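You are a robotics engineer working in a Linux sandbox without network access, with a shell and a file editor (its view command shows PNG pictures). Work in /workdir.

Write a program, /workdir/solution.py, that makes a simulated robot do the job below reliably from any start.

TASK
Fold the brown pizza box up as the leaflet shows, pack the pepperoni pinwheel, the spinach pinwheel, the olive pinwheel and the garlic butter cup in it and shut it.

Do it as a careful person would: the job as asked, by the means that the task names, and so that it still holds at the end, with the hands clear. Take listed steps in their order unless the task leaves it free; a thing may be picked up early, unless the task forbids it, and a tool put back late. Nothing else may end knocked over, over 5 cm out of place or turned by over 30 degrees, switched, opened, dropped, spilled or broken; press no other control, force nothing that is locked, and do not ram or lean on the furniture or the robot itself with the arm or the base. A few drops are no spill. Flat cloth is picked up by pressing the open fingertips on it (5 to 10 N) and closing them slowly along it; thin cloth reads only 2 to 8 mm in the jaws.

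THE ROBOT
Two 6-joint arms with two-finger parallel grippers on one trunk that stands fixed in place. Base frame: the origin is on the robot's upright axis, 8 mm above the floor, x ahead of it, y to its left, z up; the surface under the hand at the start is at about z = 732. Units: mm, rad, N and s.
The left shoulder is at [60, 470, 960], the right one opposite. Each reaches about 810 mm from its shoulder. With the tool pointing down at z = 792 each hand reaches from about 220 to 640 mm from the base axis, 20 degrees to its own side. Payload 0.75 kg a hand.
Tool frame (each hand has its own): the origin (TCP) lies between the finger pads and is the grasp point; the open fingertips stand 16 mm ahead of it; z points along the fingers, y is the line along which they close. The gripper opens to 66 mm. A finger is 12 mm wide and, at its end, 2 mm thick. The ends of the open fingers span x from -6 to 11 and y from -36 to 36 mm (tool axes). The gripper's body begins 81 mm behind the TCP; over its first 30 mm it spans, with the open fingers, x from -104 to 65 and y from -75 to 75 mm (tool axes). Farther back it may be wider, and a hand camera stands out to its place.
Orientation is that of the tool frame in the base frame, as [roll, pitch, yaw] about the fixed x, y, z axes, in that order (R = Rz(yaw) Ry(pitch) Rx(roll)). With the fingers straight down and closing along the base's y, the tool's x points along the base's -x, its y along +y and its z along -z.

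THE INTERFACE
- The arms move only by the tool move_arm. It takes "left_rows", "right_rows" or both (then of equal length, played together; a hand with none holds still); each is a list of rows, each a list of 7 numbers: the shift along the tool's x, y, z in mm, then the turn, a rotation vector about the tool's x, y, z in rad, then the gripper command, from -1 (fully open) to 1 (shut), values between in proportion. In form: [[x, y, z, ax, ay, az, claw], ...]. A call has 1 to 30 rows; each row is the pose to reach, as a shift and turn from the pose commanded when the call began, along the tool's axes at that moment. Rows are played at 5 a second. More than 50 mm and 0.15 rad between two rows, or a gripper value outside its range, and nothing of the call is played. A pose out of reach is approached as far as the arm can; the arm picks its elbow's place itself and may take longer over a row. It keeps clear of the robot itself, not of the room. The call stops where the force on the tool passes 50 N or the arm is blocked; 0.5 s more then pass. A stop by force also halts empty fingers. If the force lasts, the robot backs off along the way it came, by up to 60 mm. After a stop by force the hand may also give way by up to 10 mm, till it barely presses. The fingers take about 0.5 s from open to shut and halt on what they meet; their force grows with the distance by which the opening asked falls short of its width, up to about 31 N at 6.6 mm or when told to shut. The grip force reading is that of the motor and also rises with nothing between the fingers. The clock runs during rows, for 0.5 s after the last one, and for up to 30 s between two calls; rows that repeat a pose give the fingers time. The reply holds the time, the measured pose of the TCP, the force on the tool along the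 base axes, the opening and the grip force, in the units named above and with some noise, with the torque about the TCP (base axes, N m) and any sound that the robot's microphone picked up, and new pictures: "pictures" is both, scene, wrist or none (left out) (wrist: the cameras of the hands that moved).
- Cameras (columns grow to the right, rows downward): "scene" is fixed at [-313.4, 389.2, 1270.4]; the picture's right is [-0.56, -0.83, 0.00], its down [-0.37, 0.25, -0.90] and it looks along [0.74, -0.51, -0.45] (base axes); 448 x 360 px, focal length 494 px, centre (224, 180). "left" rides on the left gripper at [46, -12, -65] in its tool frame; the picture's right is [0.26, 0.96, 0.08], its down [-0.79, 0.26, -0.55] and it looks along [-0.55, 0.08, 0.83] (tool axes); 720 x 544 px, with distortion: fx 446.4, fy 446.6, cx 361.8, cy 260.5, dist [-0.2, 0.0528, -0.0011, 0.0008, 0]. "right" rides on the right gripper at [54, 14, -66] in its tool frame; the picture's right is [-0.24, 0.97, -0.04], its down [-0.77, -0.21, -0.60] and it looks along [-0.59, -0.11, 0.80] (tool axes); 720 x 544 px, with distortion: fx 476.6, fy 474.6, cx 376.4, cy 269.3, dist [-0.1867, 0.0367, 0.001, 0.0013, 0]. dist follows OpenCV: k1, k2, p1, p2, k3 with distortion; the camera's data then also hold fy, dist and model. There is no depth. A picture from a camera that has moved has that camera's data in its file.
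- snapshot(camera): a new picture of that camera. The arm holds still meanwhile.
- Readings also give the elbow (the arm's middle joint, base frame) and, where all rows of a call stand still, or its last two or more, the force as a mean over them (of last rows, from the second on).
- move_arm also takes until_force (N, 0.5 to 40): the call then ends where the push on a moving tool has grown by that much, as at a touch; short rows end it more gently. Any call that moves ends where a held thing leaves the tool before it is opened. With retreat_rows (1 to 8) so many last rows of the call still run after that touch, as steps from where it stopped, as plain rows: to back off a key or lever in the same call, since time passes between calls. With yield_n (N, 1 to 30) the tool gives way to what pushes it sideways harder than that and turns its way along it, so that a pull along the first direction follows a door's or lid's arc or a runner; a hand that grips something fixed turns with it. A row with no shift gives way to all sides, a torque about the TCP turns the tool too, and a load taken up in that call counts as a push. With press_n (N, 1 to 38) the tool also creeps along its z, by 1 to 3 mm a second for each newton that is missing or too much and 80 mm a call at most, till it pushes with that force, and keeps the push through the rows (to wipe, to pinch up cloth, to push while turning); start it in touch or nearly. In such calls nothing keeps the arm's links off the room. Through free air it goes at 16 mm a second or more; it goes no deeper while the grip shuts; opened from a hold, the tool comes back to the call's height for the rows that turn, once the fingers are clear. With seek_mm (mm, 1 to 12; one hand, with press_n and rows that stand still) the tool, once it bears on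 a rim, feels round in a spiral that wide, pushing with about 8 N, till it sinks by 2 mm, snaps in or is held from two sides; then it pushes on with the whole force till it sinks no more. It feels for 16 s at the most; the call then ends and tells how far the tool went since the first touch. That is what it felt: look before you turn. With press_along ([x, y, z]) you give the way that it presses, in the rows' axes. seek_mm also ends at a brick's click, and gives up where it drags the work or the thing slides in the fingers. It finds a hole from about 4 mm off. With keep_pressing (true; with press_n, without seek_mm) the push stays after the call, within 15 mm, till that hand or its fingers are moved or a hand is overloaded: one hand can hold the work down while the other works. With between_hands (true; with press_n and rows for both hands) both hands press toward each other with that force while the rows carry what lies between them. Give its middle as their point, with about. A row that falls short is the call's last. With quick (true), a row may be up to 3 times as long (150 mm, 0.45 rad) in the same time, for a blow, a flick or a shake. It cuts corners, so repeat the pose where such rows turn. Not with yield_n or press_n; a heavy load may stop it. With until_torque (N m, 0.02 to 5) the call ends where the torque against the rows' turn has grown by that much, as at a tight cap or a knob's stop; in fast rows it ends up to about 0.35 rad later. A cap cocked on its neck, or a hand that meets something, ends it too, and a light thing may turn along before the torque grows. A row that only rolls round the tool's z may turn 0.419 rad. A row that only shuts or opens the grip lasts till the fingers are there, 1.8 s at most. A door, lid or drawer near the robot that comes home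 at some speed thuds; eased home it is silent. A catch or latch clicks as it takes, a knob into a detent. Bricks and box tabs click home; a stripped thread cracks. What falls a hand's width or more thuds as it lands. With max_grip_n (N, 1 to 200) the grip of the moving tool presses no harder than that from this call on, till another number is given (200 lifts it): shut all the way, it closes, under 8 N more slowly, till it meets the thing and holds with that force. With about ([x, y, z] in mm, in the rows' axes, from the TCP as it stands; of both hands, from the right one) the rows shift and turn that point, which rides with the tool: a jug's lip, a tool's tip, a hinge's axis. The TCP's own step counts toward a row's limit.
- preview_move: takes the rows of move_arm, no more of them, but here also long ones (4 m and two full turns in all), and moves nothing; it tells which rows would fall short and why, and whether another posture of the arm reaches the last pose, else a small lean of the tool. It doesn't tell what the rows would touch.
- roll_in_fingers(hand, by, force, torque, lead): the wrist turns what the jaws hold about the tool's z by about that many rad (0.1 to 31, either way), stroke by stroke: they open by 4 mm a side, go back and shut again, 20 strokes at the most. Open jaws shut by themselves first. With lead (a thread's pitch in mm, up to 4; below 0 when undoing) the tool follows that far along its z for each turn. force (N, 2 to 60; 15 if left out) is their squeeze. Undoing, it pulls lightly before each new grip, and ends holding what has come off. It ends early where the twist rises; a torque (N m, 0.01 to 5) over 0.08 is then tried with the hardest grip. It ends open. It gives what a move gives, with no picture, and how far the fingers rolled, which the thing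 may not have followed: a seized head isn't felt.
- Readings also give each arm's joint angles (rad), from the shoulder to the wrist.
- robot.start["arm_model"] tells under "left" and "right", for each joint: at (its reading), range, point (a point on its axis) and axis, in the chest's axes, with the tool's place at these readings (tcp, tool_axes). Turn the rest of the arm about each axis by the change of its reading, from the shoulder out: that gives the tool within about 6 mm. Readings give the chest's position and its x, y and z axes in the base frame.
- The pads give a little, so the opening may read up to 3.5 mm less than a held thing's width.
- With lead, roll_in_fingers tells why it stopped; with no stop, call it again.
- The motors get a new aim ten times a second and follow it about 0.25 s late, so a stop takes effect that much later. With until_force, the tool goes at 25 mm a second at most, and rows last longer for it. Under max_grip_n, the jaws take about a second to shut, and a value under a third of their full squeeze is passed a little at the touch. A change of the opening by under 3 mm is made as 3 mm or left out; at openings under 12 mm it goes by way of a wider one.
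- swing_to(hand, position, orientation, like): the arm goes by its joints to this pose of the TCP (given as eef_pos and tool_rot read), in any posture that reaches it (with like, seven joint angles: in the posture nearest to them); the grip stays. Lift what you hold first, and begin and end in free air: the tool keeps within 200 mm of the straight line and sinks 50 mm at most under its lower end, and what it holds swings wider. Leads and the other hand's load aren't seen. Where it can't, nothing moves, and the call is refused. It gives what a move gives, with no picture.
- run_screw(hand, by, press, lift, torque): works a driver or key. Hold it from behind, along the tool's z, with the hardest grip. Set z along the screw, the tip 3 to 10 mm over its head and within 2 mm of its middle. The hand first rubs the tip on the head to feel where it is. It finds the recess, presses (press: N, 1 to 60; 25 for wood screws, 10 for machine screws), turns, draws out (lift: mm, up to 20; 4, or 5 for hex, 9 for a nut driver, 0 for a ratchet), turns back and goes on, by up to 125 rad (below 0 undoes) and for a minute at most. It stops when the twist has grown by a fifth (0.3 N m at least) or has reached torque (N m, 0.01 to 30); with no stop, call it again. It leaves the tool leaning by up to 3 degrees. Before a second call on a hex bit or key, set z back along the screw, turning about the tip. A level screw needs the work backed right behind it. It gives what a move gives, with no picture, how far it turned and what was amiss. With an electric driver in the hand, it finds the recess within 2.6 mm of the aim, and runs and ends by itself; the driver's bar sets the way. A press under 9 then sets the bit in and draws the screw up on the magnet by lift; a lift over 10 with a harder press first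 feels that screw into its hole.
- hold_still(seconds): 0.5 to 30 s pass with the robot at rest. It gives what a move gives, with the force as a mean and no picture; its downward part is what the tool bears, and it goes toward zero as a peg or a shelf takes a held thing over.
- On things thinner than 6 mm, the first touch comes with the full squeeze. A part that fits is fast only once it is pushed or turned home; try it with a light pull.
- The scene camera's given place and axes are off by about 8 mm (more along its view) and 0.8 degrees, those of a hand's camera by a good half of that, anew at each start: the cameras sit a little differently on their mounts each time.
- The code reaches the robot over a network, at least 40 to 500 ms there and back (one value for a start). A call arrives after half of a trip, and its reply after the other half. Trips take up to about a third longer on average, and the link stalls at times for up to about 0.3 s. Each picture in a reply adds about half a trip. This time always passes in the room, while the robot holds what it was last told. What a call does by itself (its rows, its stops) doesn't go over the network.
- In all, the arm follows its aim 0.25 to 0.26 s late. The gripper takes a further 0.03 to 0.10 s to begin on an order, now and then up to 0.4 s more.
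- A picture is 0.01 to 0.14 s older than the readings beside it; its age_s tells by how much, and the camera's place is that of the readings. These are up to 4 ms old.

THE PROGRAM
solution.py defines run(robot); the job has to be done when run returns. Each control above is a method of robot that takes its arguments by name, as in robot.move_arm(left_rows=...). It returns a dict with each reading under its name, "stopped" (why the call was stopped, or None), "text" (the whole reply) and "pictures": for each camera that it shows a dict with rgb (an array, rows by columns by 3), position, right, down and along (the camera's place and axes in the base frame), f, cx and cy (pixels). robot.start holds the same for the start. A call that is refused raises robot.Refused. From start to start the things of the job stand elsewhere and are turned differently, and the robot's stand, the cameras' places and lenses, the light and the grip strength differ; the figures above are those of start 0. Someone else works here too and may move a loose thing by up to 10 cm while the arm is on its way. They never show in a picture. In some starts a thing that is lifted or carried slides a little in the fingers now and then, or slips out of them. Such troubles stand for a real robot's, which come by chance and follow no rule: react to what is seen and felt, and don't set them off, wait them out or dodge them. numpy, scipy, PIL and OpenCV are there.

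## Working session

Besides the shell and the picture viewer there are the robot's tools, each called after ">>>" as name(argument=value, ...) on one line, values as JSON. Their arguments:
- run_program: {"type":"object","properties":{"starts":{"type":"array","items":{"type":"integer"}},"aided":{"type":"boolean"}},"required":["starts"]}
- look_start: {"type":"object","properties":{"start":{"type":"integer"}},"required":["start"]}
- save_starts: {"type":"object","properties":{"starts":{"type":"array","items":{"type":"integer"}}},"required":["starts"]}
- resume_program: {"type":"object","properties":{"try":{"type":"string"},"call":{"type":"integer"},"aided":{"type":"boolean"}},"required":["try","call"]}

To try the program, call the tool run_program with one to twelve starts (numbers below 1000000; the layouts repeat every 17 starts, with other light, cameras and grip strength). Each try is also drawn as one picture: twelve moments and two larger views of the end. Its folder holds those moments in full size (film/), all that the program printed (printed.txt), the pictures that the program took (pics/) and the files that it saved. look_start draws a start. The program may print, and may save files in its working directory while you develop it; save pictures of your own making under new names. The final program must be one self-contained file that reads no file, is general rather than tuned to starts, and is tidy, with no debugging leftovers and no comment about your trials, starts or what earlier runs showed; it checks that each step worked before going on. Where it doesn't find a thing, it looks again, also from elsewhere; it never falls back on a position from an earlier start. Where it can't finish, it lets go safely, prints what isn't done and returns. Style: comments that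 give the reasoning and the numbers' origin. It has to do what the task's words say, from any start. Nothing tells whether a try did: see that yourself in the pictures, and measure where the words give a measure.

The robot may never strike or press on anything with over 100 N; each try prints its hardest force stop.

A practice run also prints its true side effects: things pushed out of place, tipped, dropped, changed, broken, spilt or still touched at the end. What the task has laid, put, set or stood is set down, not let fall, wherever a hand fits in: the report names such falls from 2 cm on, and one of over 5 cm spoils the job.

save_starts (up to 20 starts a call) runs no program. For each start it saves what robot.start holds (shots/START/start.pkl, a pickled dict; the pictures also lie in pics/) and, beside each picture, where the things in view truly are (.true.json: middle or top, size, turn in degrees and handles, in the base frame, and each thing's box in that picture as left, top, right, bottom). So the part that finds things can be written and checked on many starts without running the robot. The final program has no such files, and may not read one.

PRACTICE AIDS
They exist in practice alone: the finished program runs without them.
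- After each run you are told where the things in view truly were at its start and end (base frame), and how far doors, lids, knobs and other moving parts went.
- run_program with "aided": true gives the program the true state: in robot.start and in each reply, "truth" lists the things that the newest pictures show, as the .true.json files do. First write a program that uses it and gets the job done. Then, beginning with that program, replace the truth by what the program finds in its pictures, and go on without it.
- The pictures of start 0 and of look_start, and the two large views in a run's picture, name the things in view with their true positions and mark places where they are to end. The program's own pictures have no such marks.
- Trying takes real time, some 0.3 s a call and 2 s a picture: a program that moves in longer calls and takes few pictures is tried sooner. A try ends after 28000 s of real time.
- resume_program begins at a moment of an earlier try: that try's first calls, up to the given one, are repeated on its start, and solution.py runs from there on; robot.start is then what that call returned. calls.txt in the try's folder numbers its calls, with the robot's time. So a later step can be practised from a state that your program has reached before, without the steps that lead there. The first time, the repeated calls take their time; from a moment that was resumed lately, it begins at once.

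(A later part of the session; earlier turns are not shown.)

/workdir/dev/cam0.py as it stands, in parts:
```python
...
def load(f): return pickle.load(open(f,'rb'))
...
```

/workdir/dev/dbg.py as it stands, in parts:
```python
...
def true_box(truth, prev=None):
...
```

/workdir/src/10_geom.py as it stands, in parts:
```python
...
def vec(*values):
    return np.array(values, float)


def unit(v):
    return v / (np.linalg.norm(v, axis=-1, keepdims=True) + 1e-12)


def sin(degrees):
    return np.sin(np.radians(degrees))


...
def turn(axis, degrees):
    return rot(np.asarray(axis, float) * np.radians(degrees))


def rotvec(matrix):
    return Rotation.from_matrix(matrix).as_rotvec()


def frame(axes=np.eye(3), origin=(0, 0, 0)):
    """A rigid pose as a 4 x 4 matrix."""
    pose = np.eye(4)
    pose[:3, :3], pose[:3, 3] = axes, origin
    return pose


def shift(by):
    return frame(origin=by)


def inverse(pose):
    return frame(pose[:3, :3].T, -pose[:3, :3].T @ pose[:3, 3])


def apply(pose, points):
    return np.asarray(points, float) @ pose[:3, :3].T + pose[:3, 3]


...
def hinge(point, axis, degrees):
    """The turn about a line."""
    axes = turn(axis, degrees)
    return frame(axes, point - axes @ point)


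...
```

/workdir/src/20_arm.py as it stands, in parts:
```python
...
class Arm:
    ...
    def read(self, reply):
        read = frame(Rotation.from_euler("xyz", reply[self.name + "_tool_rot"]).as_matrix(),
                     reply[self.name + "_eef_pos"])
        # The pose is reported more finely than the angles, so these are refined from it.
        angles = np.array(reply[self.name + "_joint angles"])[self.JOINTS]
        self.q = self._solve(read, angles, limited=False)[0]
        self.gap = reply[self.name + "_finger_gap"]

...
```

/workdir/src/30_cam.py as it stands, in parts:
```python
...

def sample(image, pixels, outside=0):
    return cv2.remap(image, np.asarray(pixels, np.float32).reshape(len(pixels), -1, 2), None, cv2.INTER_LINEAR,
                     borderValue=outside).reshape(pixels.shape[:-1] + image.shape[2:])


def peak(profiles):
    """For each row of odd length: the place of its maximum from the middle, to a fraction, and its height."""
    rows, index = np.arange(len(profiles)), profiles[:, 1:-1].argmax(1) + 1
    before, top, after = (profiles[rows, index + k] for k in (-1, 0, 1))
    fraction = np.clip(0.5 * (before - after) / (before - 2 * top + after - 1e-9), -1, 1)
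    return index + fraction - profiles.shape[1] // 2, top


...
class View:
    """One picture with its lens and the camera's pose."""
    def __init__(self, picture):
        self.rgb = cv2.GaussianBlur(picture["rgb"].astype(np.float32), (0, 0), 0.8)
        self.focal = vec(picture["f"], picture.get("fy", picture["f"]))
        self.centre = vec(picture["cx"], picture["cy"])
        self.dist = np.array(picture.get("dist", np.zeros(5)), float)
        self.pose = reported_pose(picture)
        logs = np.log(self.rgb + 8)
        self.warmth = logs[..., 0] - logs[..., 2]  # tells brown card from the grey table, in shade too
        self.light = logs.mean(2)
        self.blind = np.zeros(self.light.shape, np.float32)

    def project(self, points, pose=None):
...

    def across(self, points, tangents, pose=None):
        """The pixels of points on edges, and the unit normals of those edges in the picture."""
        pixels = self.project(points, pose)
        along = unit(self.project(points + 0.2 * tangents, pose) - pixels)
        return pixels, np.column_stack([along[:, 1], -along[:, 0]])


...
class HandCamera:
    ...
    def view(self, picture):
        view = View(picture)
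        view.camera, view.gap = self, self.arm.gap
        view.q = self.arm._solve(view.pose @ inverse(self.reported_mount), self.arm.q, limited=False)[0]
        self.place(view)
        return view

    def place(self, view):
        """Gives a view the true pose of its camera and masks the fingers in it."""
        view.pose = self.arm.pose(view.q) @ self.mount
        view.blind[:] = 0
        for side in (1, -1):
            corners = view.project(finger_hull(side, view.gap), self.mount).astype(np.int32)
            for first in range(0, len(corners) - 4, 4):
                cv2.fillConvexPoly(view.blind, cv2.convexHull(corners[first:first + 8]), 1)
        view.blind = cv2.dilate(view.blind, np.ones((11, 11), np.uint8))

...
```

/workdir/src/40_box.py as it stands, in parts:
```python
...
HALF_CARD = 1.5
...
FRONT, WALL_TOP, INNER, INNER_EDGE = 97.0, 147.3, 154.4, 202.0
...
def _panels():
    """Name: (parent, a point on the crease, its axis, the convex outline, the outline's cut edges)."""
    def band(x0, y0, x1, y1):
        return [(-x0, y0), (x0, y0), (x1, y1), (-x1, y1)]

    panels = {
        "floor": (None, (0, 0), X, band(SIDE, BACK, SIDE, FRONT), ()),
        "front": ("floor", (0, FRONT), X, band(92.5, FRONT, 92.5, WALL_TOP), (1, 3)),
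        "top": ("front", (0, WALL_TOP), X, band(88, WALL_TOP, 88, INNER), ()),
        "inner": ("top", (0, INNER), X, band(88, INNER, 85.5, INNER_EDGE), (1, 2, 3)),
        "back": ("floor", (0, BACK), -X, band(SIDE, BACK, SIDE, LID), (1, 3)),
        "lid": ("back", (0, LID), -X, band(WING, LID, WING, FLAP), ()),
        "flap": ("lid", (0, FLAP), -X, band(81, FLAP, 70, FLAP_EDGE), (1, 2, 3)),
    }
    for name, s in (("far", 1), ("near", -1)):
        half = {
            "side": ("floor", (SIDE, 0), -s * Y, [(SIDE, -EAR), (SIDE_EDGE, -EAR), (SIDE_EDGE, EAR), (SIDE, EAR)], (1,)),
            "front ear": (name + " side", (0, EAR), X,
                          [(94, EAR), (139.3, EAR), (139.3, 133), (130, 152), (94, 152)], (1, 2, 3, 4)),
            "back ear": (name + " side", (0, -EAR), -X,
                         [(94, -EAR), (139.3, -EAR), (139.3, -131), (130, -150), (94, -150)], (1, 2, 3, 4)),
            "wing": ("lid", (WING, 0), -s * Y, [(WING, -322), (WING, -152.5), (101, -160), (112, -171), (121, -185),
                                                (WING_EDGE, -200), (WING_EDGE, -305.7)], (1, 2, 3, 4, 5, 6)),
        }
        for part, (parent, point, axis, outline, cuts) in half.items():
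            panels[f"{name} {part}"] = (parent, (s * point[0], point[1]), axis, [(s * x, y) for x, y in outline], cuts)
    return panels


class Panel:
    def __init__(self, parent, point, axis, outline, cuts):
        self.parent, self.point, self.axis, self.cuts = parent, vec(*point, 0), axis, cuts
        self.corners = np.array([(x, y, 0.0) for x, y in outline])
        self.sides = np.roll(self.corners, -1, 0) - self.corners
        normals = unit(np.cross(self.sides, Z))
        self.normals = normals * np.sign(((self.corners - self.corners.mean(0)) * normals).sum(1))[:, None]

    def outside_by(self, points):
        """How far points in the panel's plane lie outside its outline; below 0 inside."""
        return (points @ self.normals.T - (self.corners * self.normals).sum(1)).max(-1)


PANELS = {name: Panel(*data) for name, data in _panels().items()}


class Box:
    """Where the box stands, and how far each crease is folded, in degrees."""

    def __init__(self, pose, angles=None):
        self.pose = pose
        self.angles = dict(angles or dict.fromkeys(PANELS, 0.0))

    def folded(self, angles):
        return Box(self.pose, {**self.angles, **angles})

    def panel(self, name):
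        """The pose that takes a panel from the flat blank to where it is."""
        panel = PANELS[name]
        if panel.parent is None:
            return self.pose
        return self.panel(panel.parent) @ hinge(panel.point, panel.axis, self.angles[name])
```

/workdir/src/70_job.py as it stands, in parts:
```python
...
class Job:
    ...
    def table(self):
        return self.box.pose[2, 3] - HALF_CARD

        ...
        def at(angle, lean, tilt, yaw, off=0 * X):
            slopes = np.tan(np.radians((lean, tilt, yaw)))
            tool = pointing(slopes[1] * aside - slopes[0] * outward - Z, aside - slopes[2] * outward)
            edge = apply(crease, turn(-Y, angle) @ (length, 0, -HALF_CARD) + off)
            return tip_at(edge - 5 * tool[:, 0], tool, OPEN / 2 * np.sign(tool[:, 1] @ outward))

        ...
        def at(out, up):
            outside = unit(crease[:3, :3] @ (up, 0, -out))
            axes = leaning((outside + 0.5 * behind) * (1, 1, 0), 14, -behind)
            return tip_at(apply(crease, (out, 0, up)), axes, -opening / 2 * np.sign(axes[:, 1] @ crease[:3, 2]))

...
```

View /workdir/runs/043_start7/film.png

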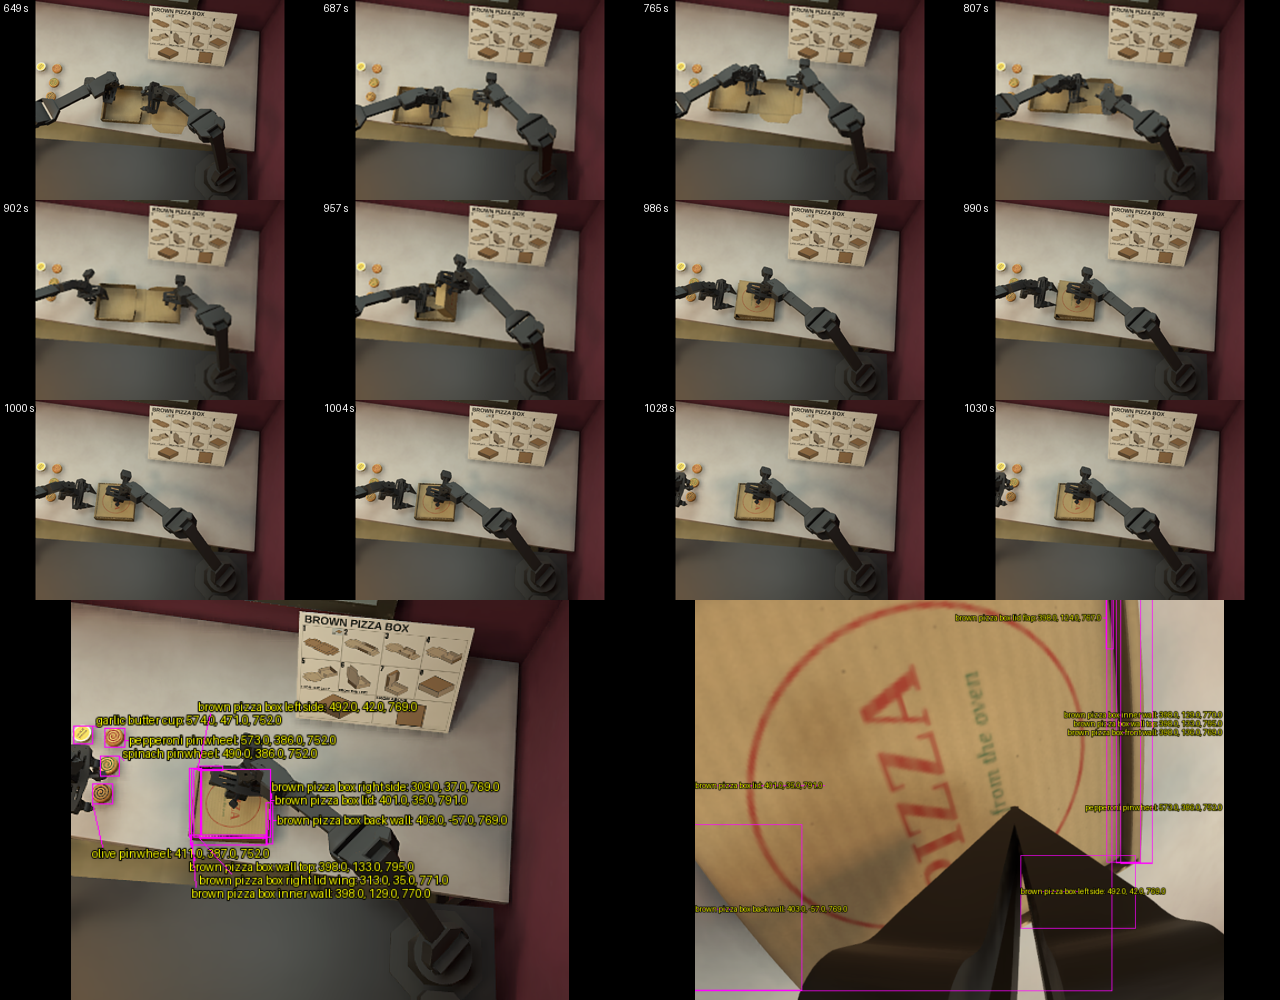

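```bash
cd /workdir && ls runs/036_start3/*.pkl | tr '\n' ' ' | sed 's/runs.036_start3.//g'; ./sheet 5 320 $(ls runs/036_start3/v*box.pkl | head -20)
```

```text
after_calibrate.pkl after_clear_table.pkl after_fold_ears.pkl after_raise_front.pkl after_raise_sides.pkl after_roll_over.pkl v0035_food.pkl v0041_food.pkl v0047_food.pkl v0054_food.pkl v0061_food.pkl v0069_box.pkl v0076_box.pkl v0082_box.pkl v0089_box.pkl v0102_box.pkl v0104_box.pkl v0110_box.pkl v0116_box.pkl v0124_box.pkl v0137_box.pkl v0140_box.pkl v0146_box.pkl v0155_box.pkl v0161_box.pkl v0171_box.pkl v0177_box.pkl v0183_box.pkl v0190_box.pkl v0193_box.pkl v0197_box.pkl v0200_box.pkl v0204_box.pkl v0207_box.pkl v0210_box.pkl v0213_box.pkl v0216_box.pkl v0219_box.pkl v0222_box.pkl v0225_box.pkl v0228_box.pkl 
```

View /workdir/v/sheet.png

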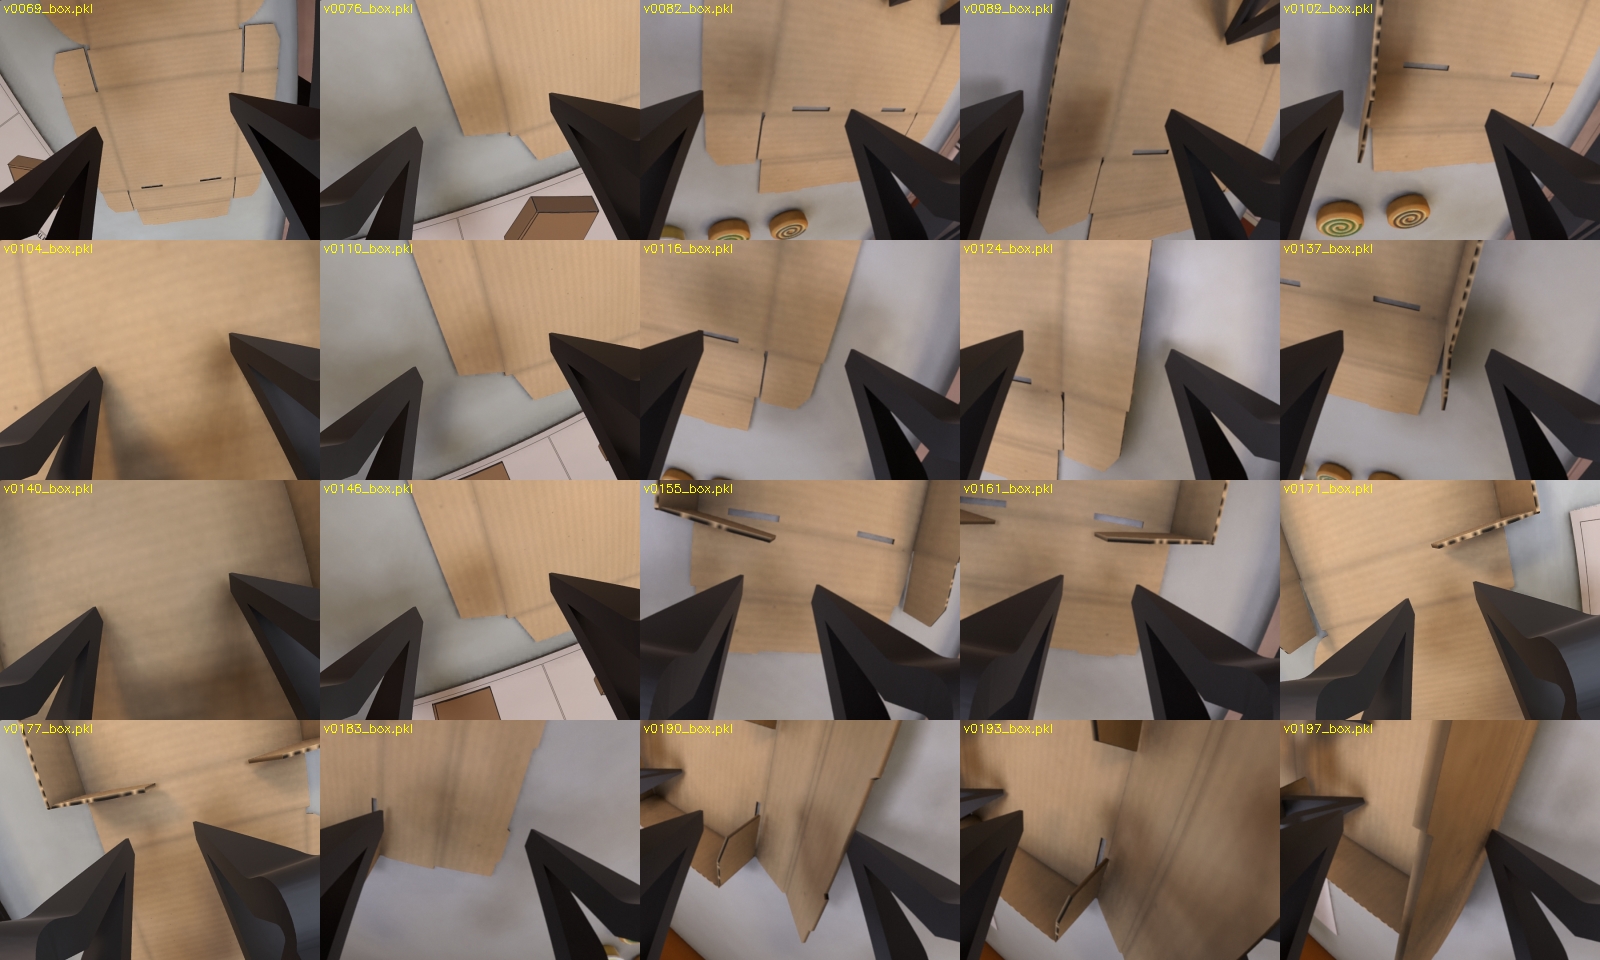

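>>> save_starts(starts=[102,103,104,105,106,107,108,109,110,111,112,113,114,115,116,117,118])

```text
shots/102: start.pkl, pics/000_scene.true.json, pics/000_right.true.json, pics/000_left.true.json
shots/103: start.pkl, pics/000_scene.true.json, pics/000_right.true.json, pics/000_left.true.json
shots/104: start.pkl, pics/000_scene.true.json, pics/000_right.true.json, pics/000_left.true.json
shots/105: start.pkl, pics/000_scene.true.json, pics/000_right.true.json, pics/000_left.true.json
shots/106: start.pkl, pics/000_scene.true.json, pics/000_right.true.json, pics/000_left.true.json
shots/107: start.pkl, pics/000_scene.true.json, pics/000_right.true.json, pics/000_left.true.json
shots/108: start.pkl, pics/000_scene.true.json, pics/000_right.true.json, pics/000_left.true.json
shots/109: start.pkl, pics/000_scene.true.json, pics/000_right.true.json, pics/000_left.true.json
shots/110: start.pkl, pics/000_scene.true.json, pics/000_right.true.json, pics/000_left.true.json
shots/111: start.pkl, pics/000_scene.true.json, pics/000_right.true.json, pics/000_left.true.json
shots/112: start.pkl, pics/000_scene.true.json, pics/000_right.true.json, pics/000_left.true.json
shots/113: start.pkl, pics/000_scene.true.json, pics/000_right.true.json, pics/000_left.true.json
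shots/114: start.pkl, pics/000_scene.true.json, pics/000_right.true.json, pics/000_left.true.json
shots/115: start.pkl, pics/000_scene.true.json, pics/000_right.true.json, pics/000_left.true.json
shots/116: start.pkl, pics/000_scene.true.json, pics/000_right.true.json, pics/000_left.true.json
shots/117: start.pkl, pics/000_scene.true.json, pics/000_right.true.json, pics/000_left.true.json
shots/118: start.pkl, pics/000_scene.true.json, pics/000_right.true.json, pics/000_left.true.json
```

```bash
cd /workdir && ./sheet 5 320 $(ls runs/036_start3/v*food.pkl runs/036_start12/v*food.pkl runs/031_start14/v*food.pkl | head -15)
```

```text
(no output)
```

View /workdir/v/sheet.png

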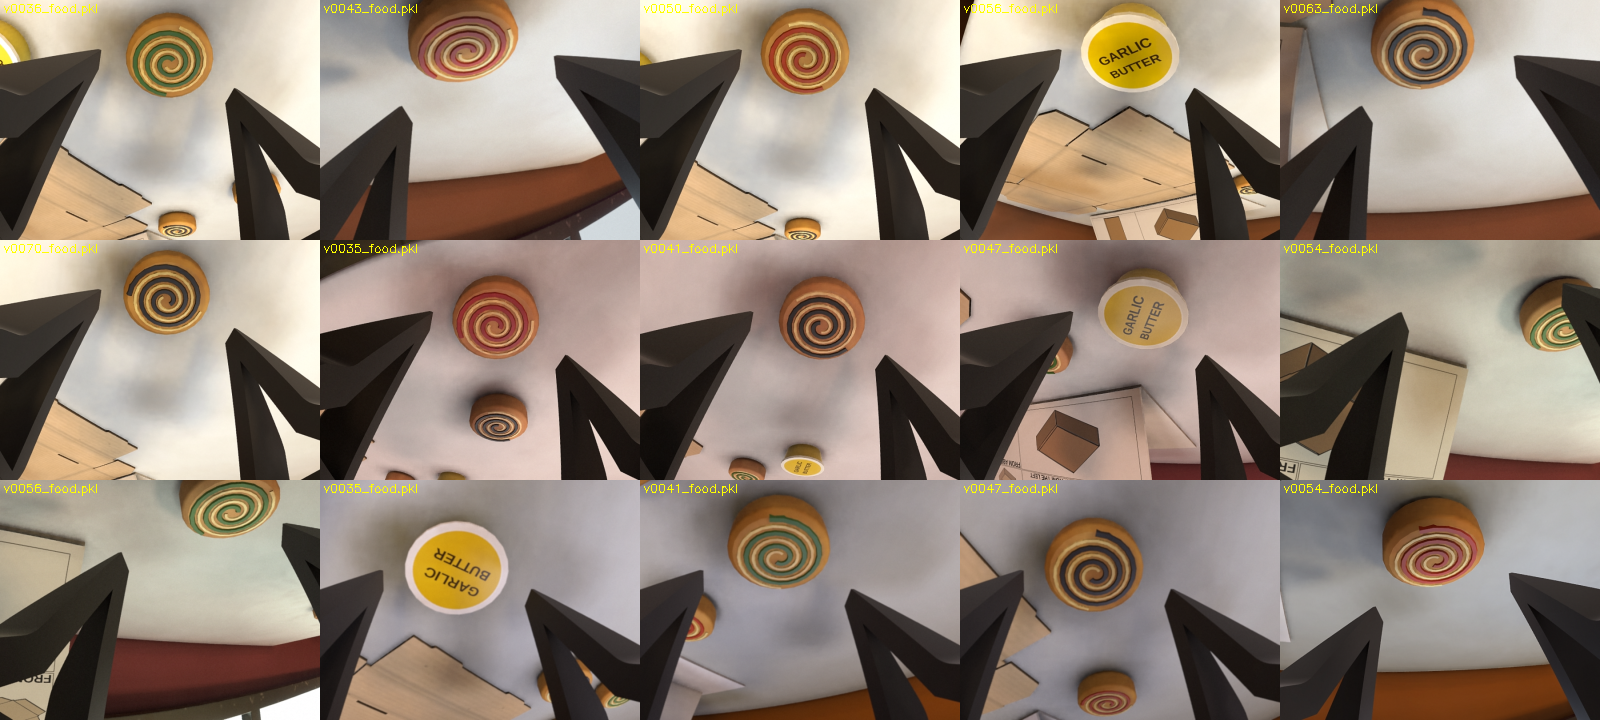

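```bash
cd /workdir && cat > /tmp/a.py <<'E'
import json,glob
for s in list(range(0,17)):
  for n in (s,s+102):
    T={}
    for f in glob.glob(f'shots/{n}/pics/*.true.json'):
        d=json.load(open(f)); d=d if isinstance(d,list) else d.get('things',d)
        for t in d: T[t['name']]=t
    o=f'{n:3d} '
    b=T.get('brown pizza box')
    if b: o+=f"box {[round(x) for x in b['centre']]} {b['yaw']} {b['size']} "
    for k,t in sorted(T.items()):
        if 'pizza box' not in k: o+=f"{k[:3]} {[round(x) for x in t['centre'][:2]]} {round(t['size'][0])}x{round(t['size'][2])}{' TILT' if t.get('tilt') else ''} ".replace(', ',',')
    if s<5 or n>100: print(o)
E
python3 /tmp/a.py
```

```text
  0 box [339, -142, 733] 172.0 [183.0, 193.0, 3.0] gar [390,123] 56x23 pep [563,156] 52x20 
102 box [339, -142, 733] 172.0 [183.0, 193.0, 3.0] gar [390,123] 56x23 pep [563,156] 52x20 
  1 box [345, -270, 751] 179.0 [183.0, 193.0, 3.0] gar [283,-8] 50x21 oli [411,-7] 48x20 pep [613,-96] 48x20 spi [459,129] 48x20 
103 box [345, -270, 751] 179.0 [183.0, 193.0, 3.0] gar [283,-8] 50x21 oli [411,-7] 48x20 pep [613,-96] 48x20 spi [459,129] 48x20 
  2 box [401, -199, 733] -171.0 [183.0, 193.0, 3.0] gar [300,163] 49x20 oli [521,147] 51x21 pep [393,88] 51x21 spi [531,28] 51x21 
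104 box [401, -199, 733] -171.0 [183.0, 193.0, 3.0] gar [300,163] 49x20 oli [521,147] 51x21 pep [393,88] 51x21 spi [531,28] 51x21 
  3 box [360, -194, 741] 173.0 [183.0, 193.0, 3.0] gar [286,87] 54x22 oli [447,57] 54x21 pep [554,-15] 54x21 spi [535,83] 54x21 
105 box [360, -194, 741] 173.0 [183.0, 193.0, 3.0] gar [286,87] 54x22 oli [447,56] 54x21 pep [554,-16] 54x21 spi [535,82] 54x21 
  4 box [421, -136, 745] -170.0 [183.0, 193.0, 3.0] gar [454,173] 53x20 oli [643,177] 51x19 pep [293,83] 51x19 spi [373,191] 51x19 
106 box [421, -136, 745] -170.0 [183.0, 193.0, 3.0] gar [454,173] 53x20 oli [643,177] 51x19 pep [293,83] 51x19 spi [373,191] 51x19 
107 box [326, -90, 751] -173.0 [183.0, 193.0, 3.0] gar [529,31] 48x21 oli [535,-58] 49x20 pep [278,136] 49x20 spi [554,134] 49x20 
108 box [312, -145, 750] 176.0 [183.0, 193.0, 3.0] gar [427,187] 51x21 oli [530,86] 50x19 pep [297,173] 50x19 spi [305,87] 50x19 
109 box [450, -235, 743] 176.0 [183.0, 193.0, 3.0] gar [331,94] 49x20 oli [624,138] 52x20 pep [432,153] 52x20 spi [550,144] 52x20 
110 box [376, -156, 745] 169.0 [183.0, 193.0, 3.0] gar [421,72] 56x23 oli [587,186] 49x19 pep [294,85] 49x19 spi [510,116] 49x19 
111 box [334, -162, 737] 173.0 [183.0, 193.0, 3.0] gar [543,130] 52x19 oli [370,91] 53x20 pep [374,196] 53x20 spi [471,130] 53x20 
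112 box [384, -146, 743] -177.0 [183.0, 193.0, 3.0] gar [566,50] 56x21 oli [523,200] 50x20 pep [394,124] 50x20 spi [289,244] 50x20 
113 box [292, -163, 732] -179.0 [183.0, 193.0, 3.0] gar [242,131] 53x20 oli [384,157] 49x20 pep [449,191] 49x20 spi [525,41] 49x20 
114 box [317, -238, 732] -179.0 [183.0, 193.0, 3.0] gar [500,40] 49x19 oli [354,138] 50x20 pep [260,156] 50x20 spi [506,-52] 50x20 
115 box [363, -160, 741] 168.0 [183.0, 193.0, 3.0] gar [587,10] 52x20 oli [508,143] 50x20 pep [622,97] 50x20 spi [399,116] 50x20 
116 box [431, -347, 746] -179.0 [183.0, 193.0, 3.0] gar [299,-93] 52x22 oli [568,-145] 51x19 pep [553,-27] 51x19 spi [377,-7] 51x19 
117 box [348, -289, 734] 164.0 [183.0, 193.0, 3.0] gar [325,100] 52x21 oli [469,-36] 48x19 pep [554,45] 48x19 spi [430,63] 48x19 
118 box [320, -168, 750] -178.0 [183.0, 193.0, 3.0] gar [423,157] 54x21 oli [441,13] 47x21 pep [511,148] 47x21 spi [319,66] 47x21 
```

```bash
cd /workdir && cp -r src src_v1 && cp -r dev dev_v1 && python3 - <<'E'
import re
p='src/40_box.py'; s=open(p).read()
s=s.replace('''            "wing": ("lid",''','''            "tab": ("inner", (0, INNER_EDGE), X, [(33, INNER_EDGE), (67, INNER_EDGE), (67, 205), (33, 205)], (2,)),
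            "wing": ("lid",''')
s=s[:s.index('class Panel:')]+'''class Panel:
    """A flat piece of card, in the frame of the flat blank."""

    def __init__(self, parent, point, axis, outline, cuts):
        self.parent, self.point, self.axis = parent, vec(*point, 0), axis
        self.corners = np.array([(x, y, 0.0) for x, y in outline])
        sides = np.roll(self.corners, -1, 0) - self.corners
        normals = unit(np.cross(sides, Z))
        normals *= np.sign(dot(self.corners - self.corners.mean(0), normals))[:, None]
        # The panel is where normal . point <= bound for all its faces, the two broad ones last.
        self.normals = np.vstack([normals, Z, -Z])
        self.bounds = np.r_[dot(self.corners, normals), HALF_CARD, HALF_CARD]
        counts = (np.linalg.norm(sides, axis=1) / RIM_STEP).astype(int)
        side = np.repeat(np.arange(len(sides)), counts)
        part = np.concatenate([(np.arange(count) + 0.5) / max(count, 1) for count in counts])
        self.rim = self.corners[side] + sides[side] * part[:, None]
        self.rim_normals, self.rim_is_cut = normals[side], np.isin(side, cuts)

    def outside_by(self, points):
        """How far points in the panel's plane lie outside its outline; below 0 inside."""
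        return (points @ self.normals[:-2].T - self.bounds[:-2]).max(-1)

    def depth(self, eye, rays):
        """How far along each ray the panel is met; infinite where it is missed."""
        slopes = rays @ self.normals.T + 1e-12
        crossings = (self.bounds - self.normals @ eye) / slopes
        enter, leave = np.where(slopes < 0, crossings, 0).max(-1), np.where(slopes > 0, crossings, np.inf).min(-1)
        return np.where(enter < leave, enter, np.inf)


RIM_STEP = 5  # mm between the points of an outline
PANELS = {name: Panel(*data) for name, data in _panels().items()}


def hanging_on(creases):
    """The panels that these creases move."""
    names = list(creases)
    for name, panel in PANELS.items():
        if panel.parent in names and name not in names:
            names.append(name)
    return names


class Box:
    """Where the box stands, and how far each crease is folded, in degrees."""

    def __init__(self, pose, angles=None):
        self.pose = pose
        self.angles = dict(angles or dict.fromkeys(PANELS, 0.0))

    def folded(self, angles):
        return Box(self.pose, {**self.angles, **angles})

    def slid(self, x, y, yaw):
        return Box(self.pose @ frame(turn(Z, yaw), (x, y, 0)), self.angles)

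    def panel(self, name):
        """The pose that takes a panel from the flat blank to where it is."""
        panel = PANELS[name]
        if panel.parent is None:
            return self.pose
        return self.panel(panel.parent) @ hinge(panel.point, panel.axis, self.angles[name])

    def depth(self, eye, points):
        """How far from the eye the nearest card is, looking toward each point."""
        rays, poses = unit(points - eye), {name: self.panel(name) for name in PANELS}
        return np.min([PANELS[name].depth(apply(inverse(pose), eye), rays @ pose[:3, :3])
                       for name, pose in poses.items()], 0)


'''
open(p,'w').write(s)
p='src/10_geom.py'; s=open(p).read()
s=s.replace('''def sin(degrees):''','''def dot(a, b):
    return (a * b).sum(-1)


def norm(v):
    return np.linalg.norm(v, axis=-1)


def sin(degrees):''')
open(p,'w').write(s)
E
cat > dev/stat1.py <<'E'
import glob,pickle
exec(''.join(open(f).read() for f in sorted(glob.glob('/workdir/src/[1-5]*.py'))))
def rays(v,step=8):
    g=np.mgrid[0:544:step,0:720:step][::-1].reshape(2,-1).T.astype(float)
    K=np.array([[v.focal[0],0,v.centre[0]],[0,v.focal[1],v.centre[1]],[0,0,1]])
    u=cv2.undistortPoints(g[:,None],K,v.dist)[:,0]; return g,unit(np.c_[u,np.ones(len(u))])@v.pose[:3,:3].T
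for d in ('036_start3','036_start7','041_start7'):
  for f in sorted(glob.glob(f'/workdir/runs/{d}/v*box.pkl'))[::4]:
    D=pickle.load(open(f,'rb')); v=View(D['pic']); v.pose=D['pose']; b=Box(D['tpose']).folded(D['tang']); g,r=rays(v); e=v.pose[:3,3]
    card=np.isfinite(b.depth(e,e+r)); bl=sample(D['blind'].astype(np.float32),g)>0
    P=e+r*((b.pose[2,3]-e[2])/r[:,2:3]); tab=~card&~bl&(abs(P[:,0]-420)<130)&(abs(P[:,1])<300)&(r[:,2]<0); card&=~bl
    w=sample(v.warmth,g); m=sample(v.rgb.max(2),g); q=lambda a:np.percentile(a,[3,50,97]).round(2) if len(a) else None
    print(f[-22:-8],'card w',q(w[card]),'m',q(m[card].round()),'tab w',q(w[tab]),'m',q(m[tab].round()),'fing',np.percentile(m[bl],[50,80]).round())
E
python3 dev/stat1.py
```

```text
6_start3/v0069 card w [0.36 0.41 0.57] m [138. 176. 189.] tab w [-0.02  0.01  0.16] m [114.24 174.   182.  ] fing [32. 49.]
6_start3/v0102 card w [0.37 0.43 0.67] m [ 94. 183. 206.] tab w [-0.03  0.02  0.18] m [ 92. 149. 164.] fing [40. 49.]
6_start3/v0124 card w [0.33 0.36 0.45] m [146. 183. 201.] tab w [0.   0.09 0.36] m [ 76. 140. 177.] fing [47. 56.]
6_start3/v0155 card w [0.2  0.43 0.52] m [ 77. 151. 190.] tab w [-0.04  0.05  0.1 ] m [134. 153. 173.] fing [40. 52.]
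6_start3/v0183 card w [0.34 0.41 0.47] m [120. 153. 172.] tab w [-0.03  0.03  0.08] m [131. 149. 156.] fing [36. 48.]
6_start3/v0200 card w [0.08 0.47 0.72] m [ 55. 135. 191.] tab w [-0.03  0.01  0.21] m [ 47. 160. 180.] fing [46. 56.]
6_start3/v0213 card w [0.11 0.53 0.62] m [ 92. 147. 175.] tab w [0.   0.04 0.06] m [101.28 148.   164.  ] fing [35. 50.]
6_start3/v0225 card w [0.04 0.45 0.62] m [ 61. 122. 188.] tab w [0.01 0.05 0.07] m [127. 156. 186.] fing [34. 46.]
6_start7/v0061 card w [0.47 0.51 0.63] m [129. 156. 181.] tab w [0.1  0.15 0.2 ] m [167.6 192.  202. ] fing [27. 46.]
6_start7/v0088 card w [0.37 0.45 0.58] m [128.3 192.  235. ] tab w [0.01 0.1  0.39] m [ 87.11 199.   234.  ] fing [49. 60.]
6_start7/v0116 card w [0.4  0.49 0.56] m [160. 191. 227.] tab w [0.02 0.13 0.23] m [145.32 231.   251.  ] fing [49. 59.]
6_start7/v0146 card w [0.49 0.51 0.63] m [121. 149. 155.] tab w [0.12 0.13 0.39] m [149.87 159.5  162.  ] fing [32. 42.]
6_start7/v0177 card w [0.38 0.5  0.63] m [102. 160. 190.] tab w [0.15 0.16 0.19] m [149.6 172.  185. ] fing [48. 53.]
6_start7/v0197 card w [0.1  0.5  0.74] m [ 42. 106. 186.] tab w [0.02 0.08 0.16] m [ 88.74 155.   215.  ] fing [31. 49.]
6_start7/v0210 card w [0.09 0.5  0.6 ] m [ 48. 130. 178.] tab w [0.05 0.12 0.17] m [ 87.85 193.   226.  ] fing [35. 69.]
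6_start7/v0222 card w [0.14 0.45 0.56] m [ 40. 122. 182.] tab w [0.07 0.14 0.17] m [173. 218. 255.] fing [34. 54.]
1_start7/v0260 card w [0.32 0.45 0.83] m [ 43.  93. 175.] tab w [0.08 0.12 0.18] m [218.  227.5 237. ] fing [43. 55.]
1_start7/v0284 card w [0.23 0.48 0.67] m [ 33. 154. 176.] tab w [0.06 0.13 0.26] m [ 76. 164. 191.] fing [42. 54.]
1_start7/v0302 card w [0.41 0.51 0.64] m [144. 169. 183.] tab w [0.08 0.14 0.36] m [123. 158. 203.] fing [40. 47.]
1_start7/v0330 card w [0.47 0.51 0.69] m [107. 162. 173.] tab w [0.04 0.16 0.34] m [ 41. 149. 170.] fing [39. 46.]
1_start7/v0349 card w [0.49 0.51 0.71] m [ 99. 173. 189.] tab w [0.06 0.14 0.32] m [ 46.   95.5 191. ] fing [40. 52.]
1_start7/v0369 card w [0.05 0.39 0.47] m [ 80. 146. 193.] tab w [0.05 0.16 0.21] m [153. 198. 243.] fing [47. 56.]
1_start7/v0381 card w [0.05 0.4  0.55] m [ 53.   109.   165.45] tab w [0.05 0.16 0.22] m [144. 188. 230.] fing [41. 52.]
1_start7/v0393 card w [0.05 0.44 0.55] m [ 86. 129. 191.] tab w [0.05 0.17 0.22] m [153. 199. 242.] fing [45. 55.]
1_start7/v0408 card w [0.52 0.64 0.7 ] m [19.48 85.   90.26] tab w [0.05 0.13 0.3 ] m [ 31. 176. 196.] fing [29. 46.]
```

```bash
cd /workdir && cat > src/50_see.py <<'E'
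# --------------------------------------------------------------------------- seeing the box

WARMTH_STEP = 0.25  # card is about 0.38 warmer than the table; this much counts as a clear edge


class Outline:
    """The edges that a view should show of some panels, if the box were as given.

    Most are seen against the table. Others are cut edges that stand before more card; these
    have no step in colour, but their corrugation shows as a dashed line.
    """

    def __init__(self, view, box, names=PANELS):
        eye, parts = view.pose[:3, 3], []
        for name in names:
            panel, pose = PANELS[name], box.panel(name)
            out = unit(np.cross(np.cross(Z, panel.rim_normals), panel.rim - apply(inverse(pose), eye)))
            out *= np.where(dot(out, panel.rim_normals) < 0, -1, 1)[:, None]
            local = panel.rim + HALF_CARD * np.sign(out[:, 2:]) * Z  # the face whose edge shows farther out
            parts.append(([name] * len(local), local, apply(pose, local), apply(pose, panel.rim),
                          out @ pose[:3, :3].T, panel.rim_is_cut))
        name, local, points, middles, out, cut = (np.concatenate(part) for part in zip(*parts))
        own, beside, beyond = box.depth(eye, np.stack([middles, points + out, points + 5 * out])) - norm(middles - eye)
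        free = np.isinf(beside) & np.isinf(beyond)
        self.view, self.names, self.local, self.points, self.out = view, name[free], local[free], points[free], out[free]
        self.dashed = middles[cut & ~free & (own > -5) & (beside > 8) & (middles[:, 2] > box.pose[2, 3] + 8)]

    def steps(self, width, moves=np.eye(4), every=1):
        """For each point, from -1 to 1, how clearly card ends within so many mm; NaN where it is not in sight."""
        warmth = [self.view.at(self.view.warmth, apply_all(moves, (self.points + side * width * self.out)[::every]))
                  for side in (-1, 1)]
        return np.clip((warmth[0] - warmth[1]) / WARMTH_STEP, -1, 1)

    def support(self):
        """For each point in sight, from 0 to 1, how well the picture bears it out."""
        steps = np.mean([self.steps(width) for width in (1.5, 3, 5)], 0)
        values = np.r_[steps, self.view.at(self.view.busy, self.dashed) / BUSY]
        return np.clip(values[np.isfinite(values)], 0, 1)

    def measure(self, reach):
        """Which points have an edge within so many pixels, where that is, and its normal."""
        pixels = self.view.project(self.points)
        normals = unit(self.view.project(self.points + 0.2 * self.out) - pixels)
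        tangents = np.cross(self.out, unit(self.points - self.view.pose[:3, 3]))
        across = self.view.across(self.points, tangents)[1]
        normals = across * np.sign(dot(across, normals))[:, None]
        line = pixels[:, None] + normals[:, None] * np.arange(-reach - 1.0, reach + 2)[:, None]
        warmth, blind = sample(self.view.warmth, line), sample(self.view.blind, line, 1) > 0
        offset, height = peak((warmth[:, :-2] - warmth[:, 2:]) * ~(blind[:, :-2] | blind[:, 2:]))
        found = (height > 0.05) & ~blind[:, reach - 2:reach + 5].any(1)
        return found, (pixels + normals * offset[:, None])[found], normals[found]


def apply_all(poses, points):
    return points @ np.swapaxes(poses[..., :3, :3], -1, -2) + poses[..., None, :3, 3]


def search(views, box, reach, spin, names=PANELS):
    """Slides the box by up to (x, y) mm and turns it by up to so many degrees, to where its outline fits best."""
    span = vec(*np.broadcast_to(reach, 2), spin)
    for step in (16, 6, 2):
        if span[0] < step:
            continue
        outlines = [Outline(view, box, names) for view in views]
        steps = vec(step, step, step / 4)  # a degree moves the blank's ends by about 4 mm
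        counts = np.ceil(span / steps)
        grid = np.stack(np.meshgrid(*(np.arange(-n, n + 1) for n in counts)), -1).reshape(-1, 3)
        scores = -0.6 * norm(grid / counts)  # what no edge tells stays as it was
        for first in range(0, len(grid), 2000):
            moves = np.array([box.slid(*by).pose for by in grid[first:first + 2000] * steps]) @ inverse(box.pose)
            for outline in outlines:
                scores[first:first + 2000] += np.nansum(outline.steps(0.8 * step, moves, 1 + step // 6) - 0.3, 1)
        box, span = box.slid(*grid[scores.argmax()] * steps), 1.2 * steps
    return box


def scan(views, box, name, low, high):
    """The box with one crease at the angle that the views bear out best."""
    def score(angle):
        trial = box.folded({name: angle})
        return sum((Outline(view, trial, hanging_on([name])).support() - 0.35).sum() for view in views)

    return box.folded({name: max(np.arange(low, high + 1, 3.0), key=score)})


def refine(views, box):
    """Fits the box's place and its folded creases to the edges; also gives how sure the place is, in mm."""
    creases = [name for name, angle in box.angles.items() if abs(angle) > 1]
    spread = np.r_[10, 10, 4, [4] * len(creases)]

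    def changed(x):
        return box.slid(*x[:3]).folded({name: box.angles[name] + by for name, by in zip(creases, x[3:])})

    def misses(x):
        trial, parts = changed(x), [3 * x / spread]
        poses = {name: trial.panel(name) for name in PANELS}
        for outline, (found, pixels, normals) in edges:
            points = apply_all(np.array([poses[name] for name in outline.names[found]]), outline.local[found, None])
            parts.append(dot(outline.view.project(points[:, 0]) - pixels, normals))
        return np.concatenate(parts)

    x = np.zeros(len(spread))
    for reach in (14, 6):
        outlines = [Outline(view, changed(x)) for view in views]
        edges = [(outline, outline.measure(reach)) for outline in outlines if len(outline.points)]
        edges = [edge for edge in edges if edge[1][0].any()]
        fit = least_squares(misses, x, loss="soft_l1", f_scale=reach / 6, max_nfev=10)
        x = fit.x
    return changed(x), 3 * np.sqrt(np.diag(np.linalg.inv(fit.jac.T @ fit.jac)))


E
python3 - <<'E'
p='/workdir/src/30_cam.py'; s=open(p).read()
s=s.replace('''def sample(image, pixels, outside=0):
''','''BUSY = 0.05


def sample(image, pixels, outside=0):
    if not pixels.size:
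        return np.zeros(pixels.shape[:-1] + image.shape[2:])
''')
s=s.replace('''        self.blind = np.zeros(self.light.shape, np.float32)
''','''        self.busy = cv2.GaussianBlur(np.hypot(*np.gradient(self.light)), (0, 0), 2)
        # The robot is dark and grey; what it hides tells nothing. Thin dark lines are shadows.
        dark = ((self.rgb.max(2) < 70) & (self.warmth < 0.25)).astype(np.float32)
        self.dark = cv2.dilate(cv2.erode(dark, np.ones((9, 9))), np.ones((15, 15)))
        self.blind = self.dark.copy()
''')
s=s.replace('''    def across(self''','''    def at(self, image, points):
        """A picture's values where points show in it; NaN where they do not."""
        pixels = self.project(points)
        return np.where(sample(self.blind, pixels, 1) > 0, np.nan, sample(image, pixels))

    def across(self''')
s=s.replace("view.blind = cv2.dilate(view.blind, np.ones((11, 11), np.uint8))","view.blind = np.maximum(cv2.dilate(view.blind, np.ones((11, 11))), view.dark)")
open(p,'w').write(s)
E
cat > dev/t_init.py <<'E'
import glob,pickle,json,time,sys
exec(''.join(open(f).read() for f in sorted(glob.glob('/workdir/src/[1-5]*.py'))+['/workdir/dev/dbg.py']))
for n in list(range(17))+list(range(102,119)):
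    S=pickle.load(open(f'/workdir/shots/{n}/start.pkl','rb')); T=[]
    for f in glob.glob(f'/workdir/shots/{n}/pics/*.true.json'):
        d=json.load(open(f)); T+=d if isinstance(d,list) else d.get('things',d)
    tb=true_box(T); V=[View(p) for p in S['pictures'].values()]; t=time.time()
    b=search(V,Box(shift((380,-200,742))),(140,240),28)
    print(n,(b.pose-tb.pose)[:3,3].round(),np.degrees(rotvec(b.pose[:3,:3]@tb.pose[:3,:3].T)[2]).round(1),[(k,int(np.isfinite(s).sum()),np.nanmean(s).round(2)) for k,v in zip(S['pictures'],V) for s in [Outline(v,b).steps(12)]],'%.1fs'%(time.time()-t))
E
python3 dev/t_init.py 2>&1 | grep -v Warn | sed 's/np.float..//g' | head -50
```

```text
0 [ 4. 25.  9.] -0.5 [('scene', 170, (0.97)), ('right', 116, (0.56)), ('left', 58, (-0.37))] 0.8s
1 [ 15. -20.  -9.] -1.3 [('scene', 182, (0.59)), ('right', 144, (0.82)), ('left', 25, (0.49))] 0.6s
2 [-9. -6.  9.] -0.0 [('scene', 232, (0.96)), ('right', 123, (0.42)), ('left', 76, (0.65))] 0.6s
3 [-9.  4.  1.] -2.2 [('scene', 188, (0.94)), ('right', 130, (0.59)), ('left', 50, (0.94))] 0.6s
4 [-4.  5. -3.] -0.2 [('scene', 315, (0.92)), ('right', 247, (0.26)), ('left', 87, (0.36))] 0.6s
5 [ 9.  5. -9.] -0.1 [('scene', 264, (0.62)), ('right', 118, (0.42)), ('left', 41, (0.17))] 0.6s
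6 [-6. -4. -8.] -2.3 [('scene', 288, (0.06)), ('right', 150, (0.93)), ('left', 75, (0.8))] 0.6s
7 [ 4. -0. -1.] -0.4 [('scene', 249, (0.91)), ('right', 162, (0.32)), ('left', 56, (0.08))] 0.7s
8 [ -3. -31.  -3.] 0.1 [('scene', 307, (0.79)), ('right', 138, (0.47)), ('left', 29, (0.35))] 0.6s
9 [ 15. -34.   5.] 1.9 [('scene', 164, (0.86)), ('right', 143, (0.46)), ('left', 21, (0.12))] 0.6s
10 [-1. 12. -1.] 0.9 [('scene', 201, (0.91)), ('right', 198, (0.47)), ('left', 50, (0.21))] 0.6s
11 [-13.  13.  10.] -5.0 [('scene', 151, (0.16)), ('right', 142, (0.94)), ('left', 8, (1.0))] 0.6s
12 [-8. 26. 10.] 1.6 [('scene', 253, (0.88)), ('right', 110, (0.92)), ('left', 46, (0.7))] 0.7s
13 [-17.  -2.   1.] -0.9 [('scene', 240, (0.96)), ('right', 159, (0.17)), ('left', 48, (0.46))] 0.6s
14 [13. -7. -4.] 0.3 [('scene', 226, (0.83)), ('right', 147, (0.02)), ('left', 28, (0.67))] 0.6s
15 [-1. 11.  8.] -3.0 [('scene', 260, (0.63)), ('right', 108, (0.97)), ('left', 40, (0.45))] 0.7s
16 [ 8.  1. -8.] -0.0 [('scene', 260, (0.79)), ('right', 214, (0.4)), ('left', 60, (0.44))] 0.7s
102 [-27.   7.   9.] 1.0 [('scene', 157, (0.98)), ('right', 141, (0.19)), ('left', 40, (0.27))] 0.7s
103 [ 25. -18.  -9.] -0.8 [('scene', 203, (0.94)), ('right', 145, (0.85)), ('left', 28, (0.15))] 0.7s
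104 [  2. -10.   9.] -0.5 [('scene', 290, (0.9)), ('right', 202, (0.38)), ('left', 17, (0.35))] 0.6s
105 [-11.   0.   1.] -0.7 [('scene', 199, (0.98)), ('right', 140, (0.58)), ('left', 69, (0.46))] 0.6s
106 [ 8. -4. -3.] -0.2 [('scene', 337, (0.81)), ('right', 162, (0.24)), ('left', 27, (0.15))] 0.7s
107 [19. -8. -9.] 1.9 [('scene', 193, (0.82)), ('right', 117, (0.62)), ('left', 59, (0.97))] 0.6s
108 [16. -7. -8.] 0.7 [('scene', 298, (0.77)), ('right', 151, (0.18)), ('left', 25, (0.0))] 0.6s
109 [-21. -15.  -1.] -1.4 [('scene', 309, (0.96)), ('right', 223, (0.09)), ('left', 79, (0.11))] 0.6s
110 [ 3. 26. -3.] 1.6 [('scene', 252, (0.84)), ('right', 148, (0.55)), ('left', 73, (0.11))] 0.6s
111 [-22.  13.   5.] -0.1 [('scene', 157, (0.97)), ('right', 140, (0.04)), ('left', 31, (0.01))] 0.6s
112 [-14.  -9.  -1.] 0.4 [('scene', 331, (0.76)), ('right', 194, (0.87)), ('left', 40, (0.89))] 0.7s
113 [-18.  24.  10.] -5.0 [('scene', 162, (0.82)), ('right', 121, (0.88)), ('left', 38, (0.9))] 0.6s
114 [-13.  10.  10.] 1.1 [('scene', 158, (0.96)), ('right', 125, (0.91)), ('left', 53, (0.32))] 0.7s
115 [  8. -14.   1.] 0.6 [('scene', 315, (0.96)), ('right', 139, (0.19)), ('left', 78, (-0.1))] 0.6s
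116 [15. -7. -4.] 0.8 [('scene', 255, (0.86)), ('right', 220, (0.08)), ('left', 47, (0.51))] 0.7s
117 [-1.  5.  8.] -3.5 [('scene', 301, (0.33)), ('right', 145, (0.93)), ('left', 39, (0.9))] 0.7s
118 [  1. -16.  -8.] 2.5 [('scene', 214, (0.82)), ('right', 222, (0.41)), ('left', 45, (0.4))] 0.7s
```

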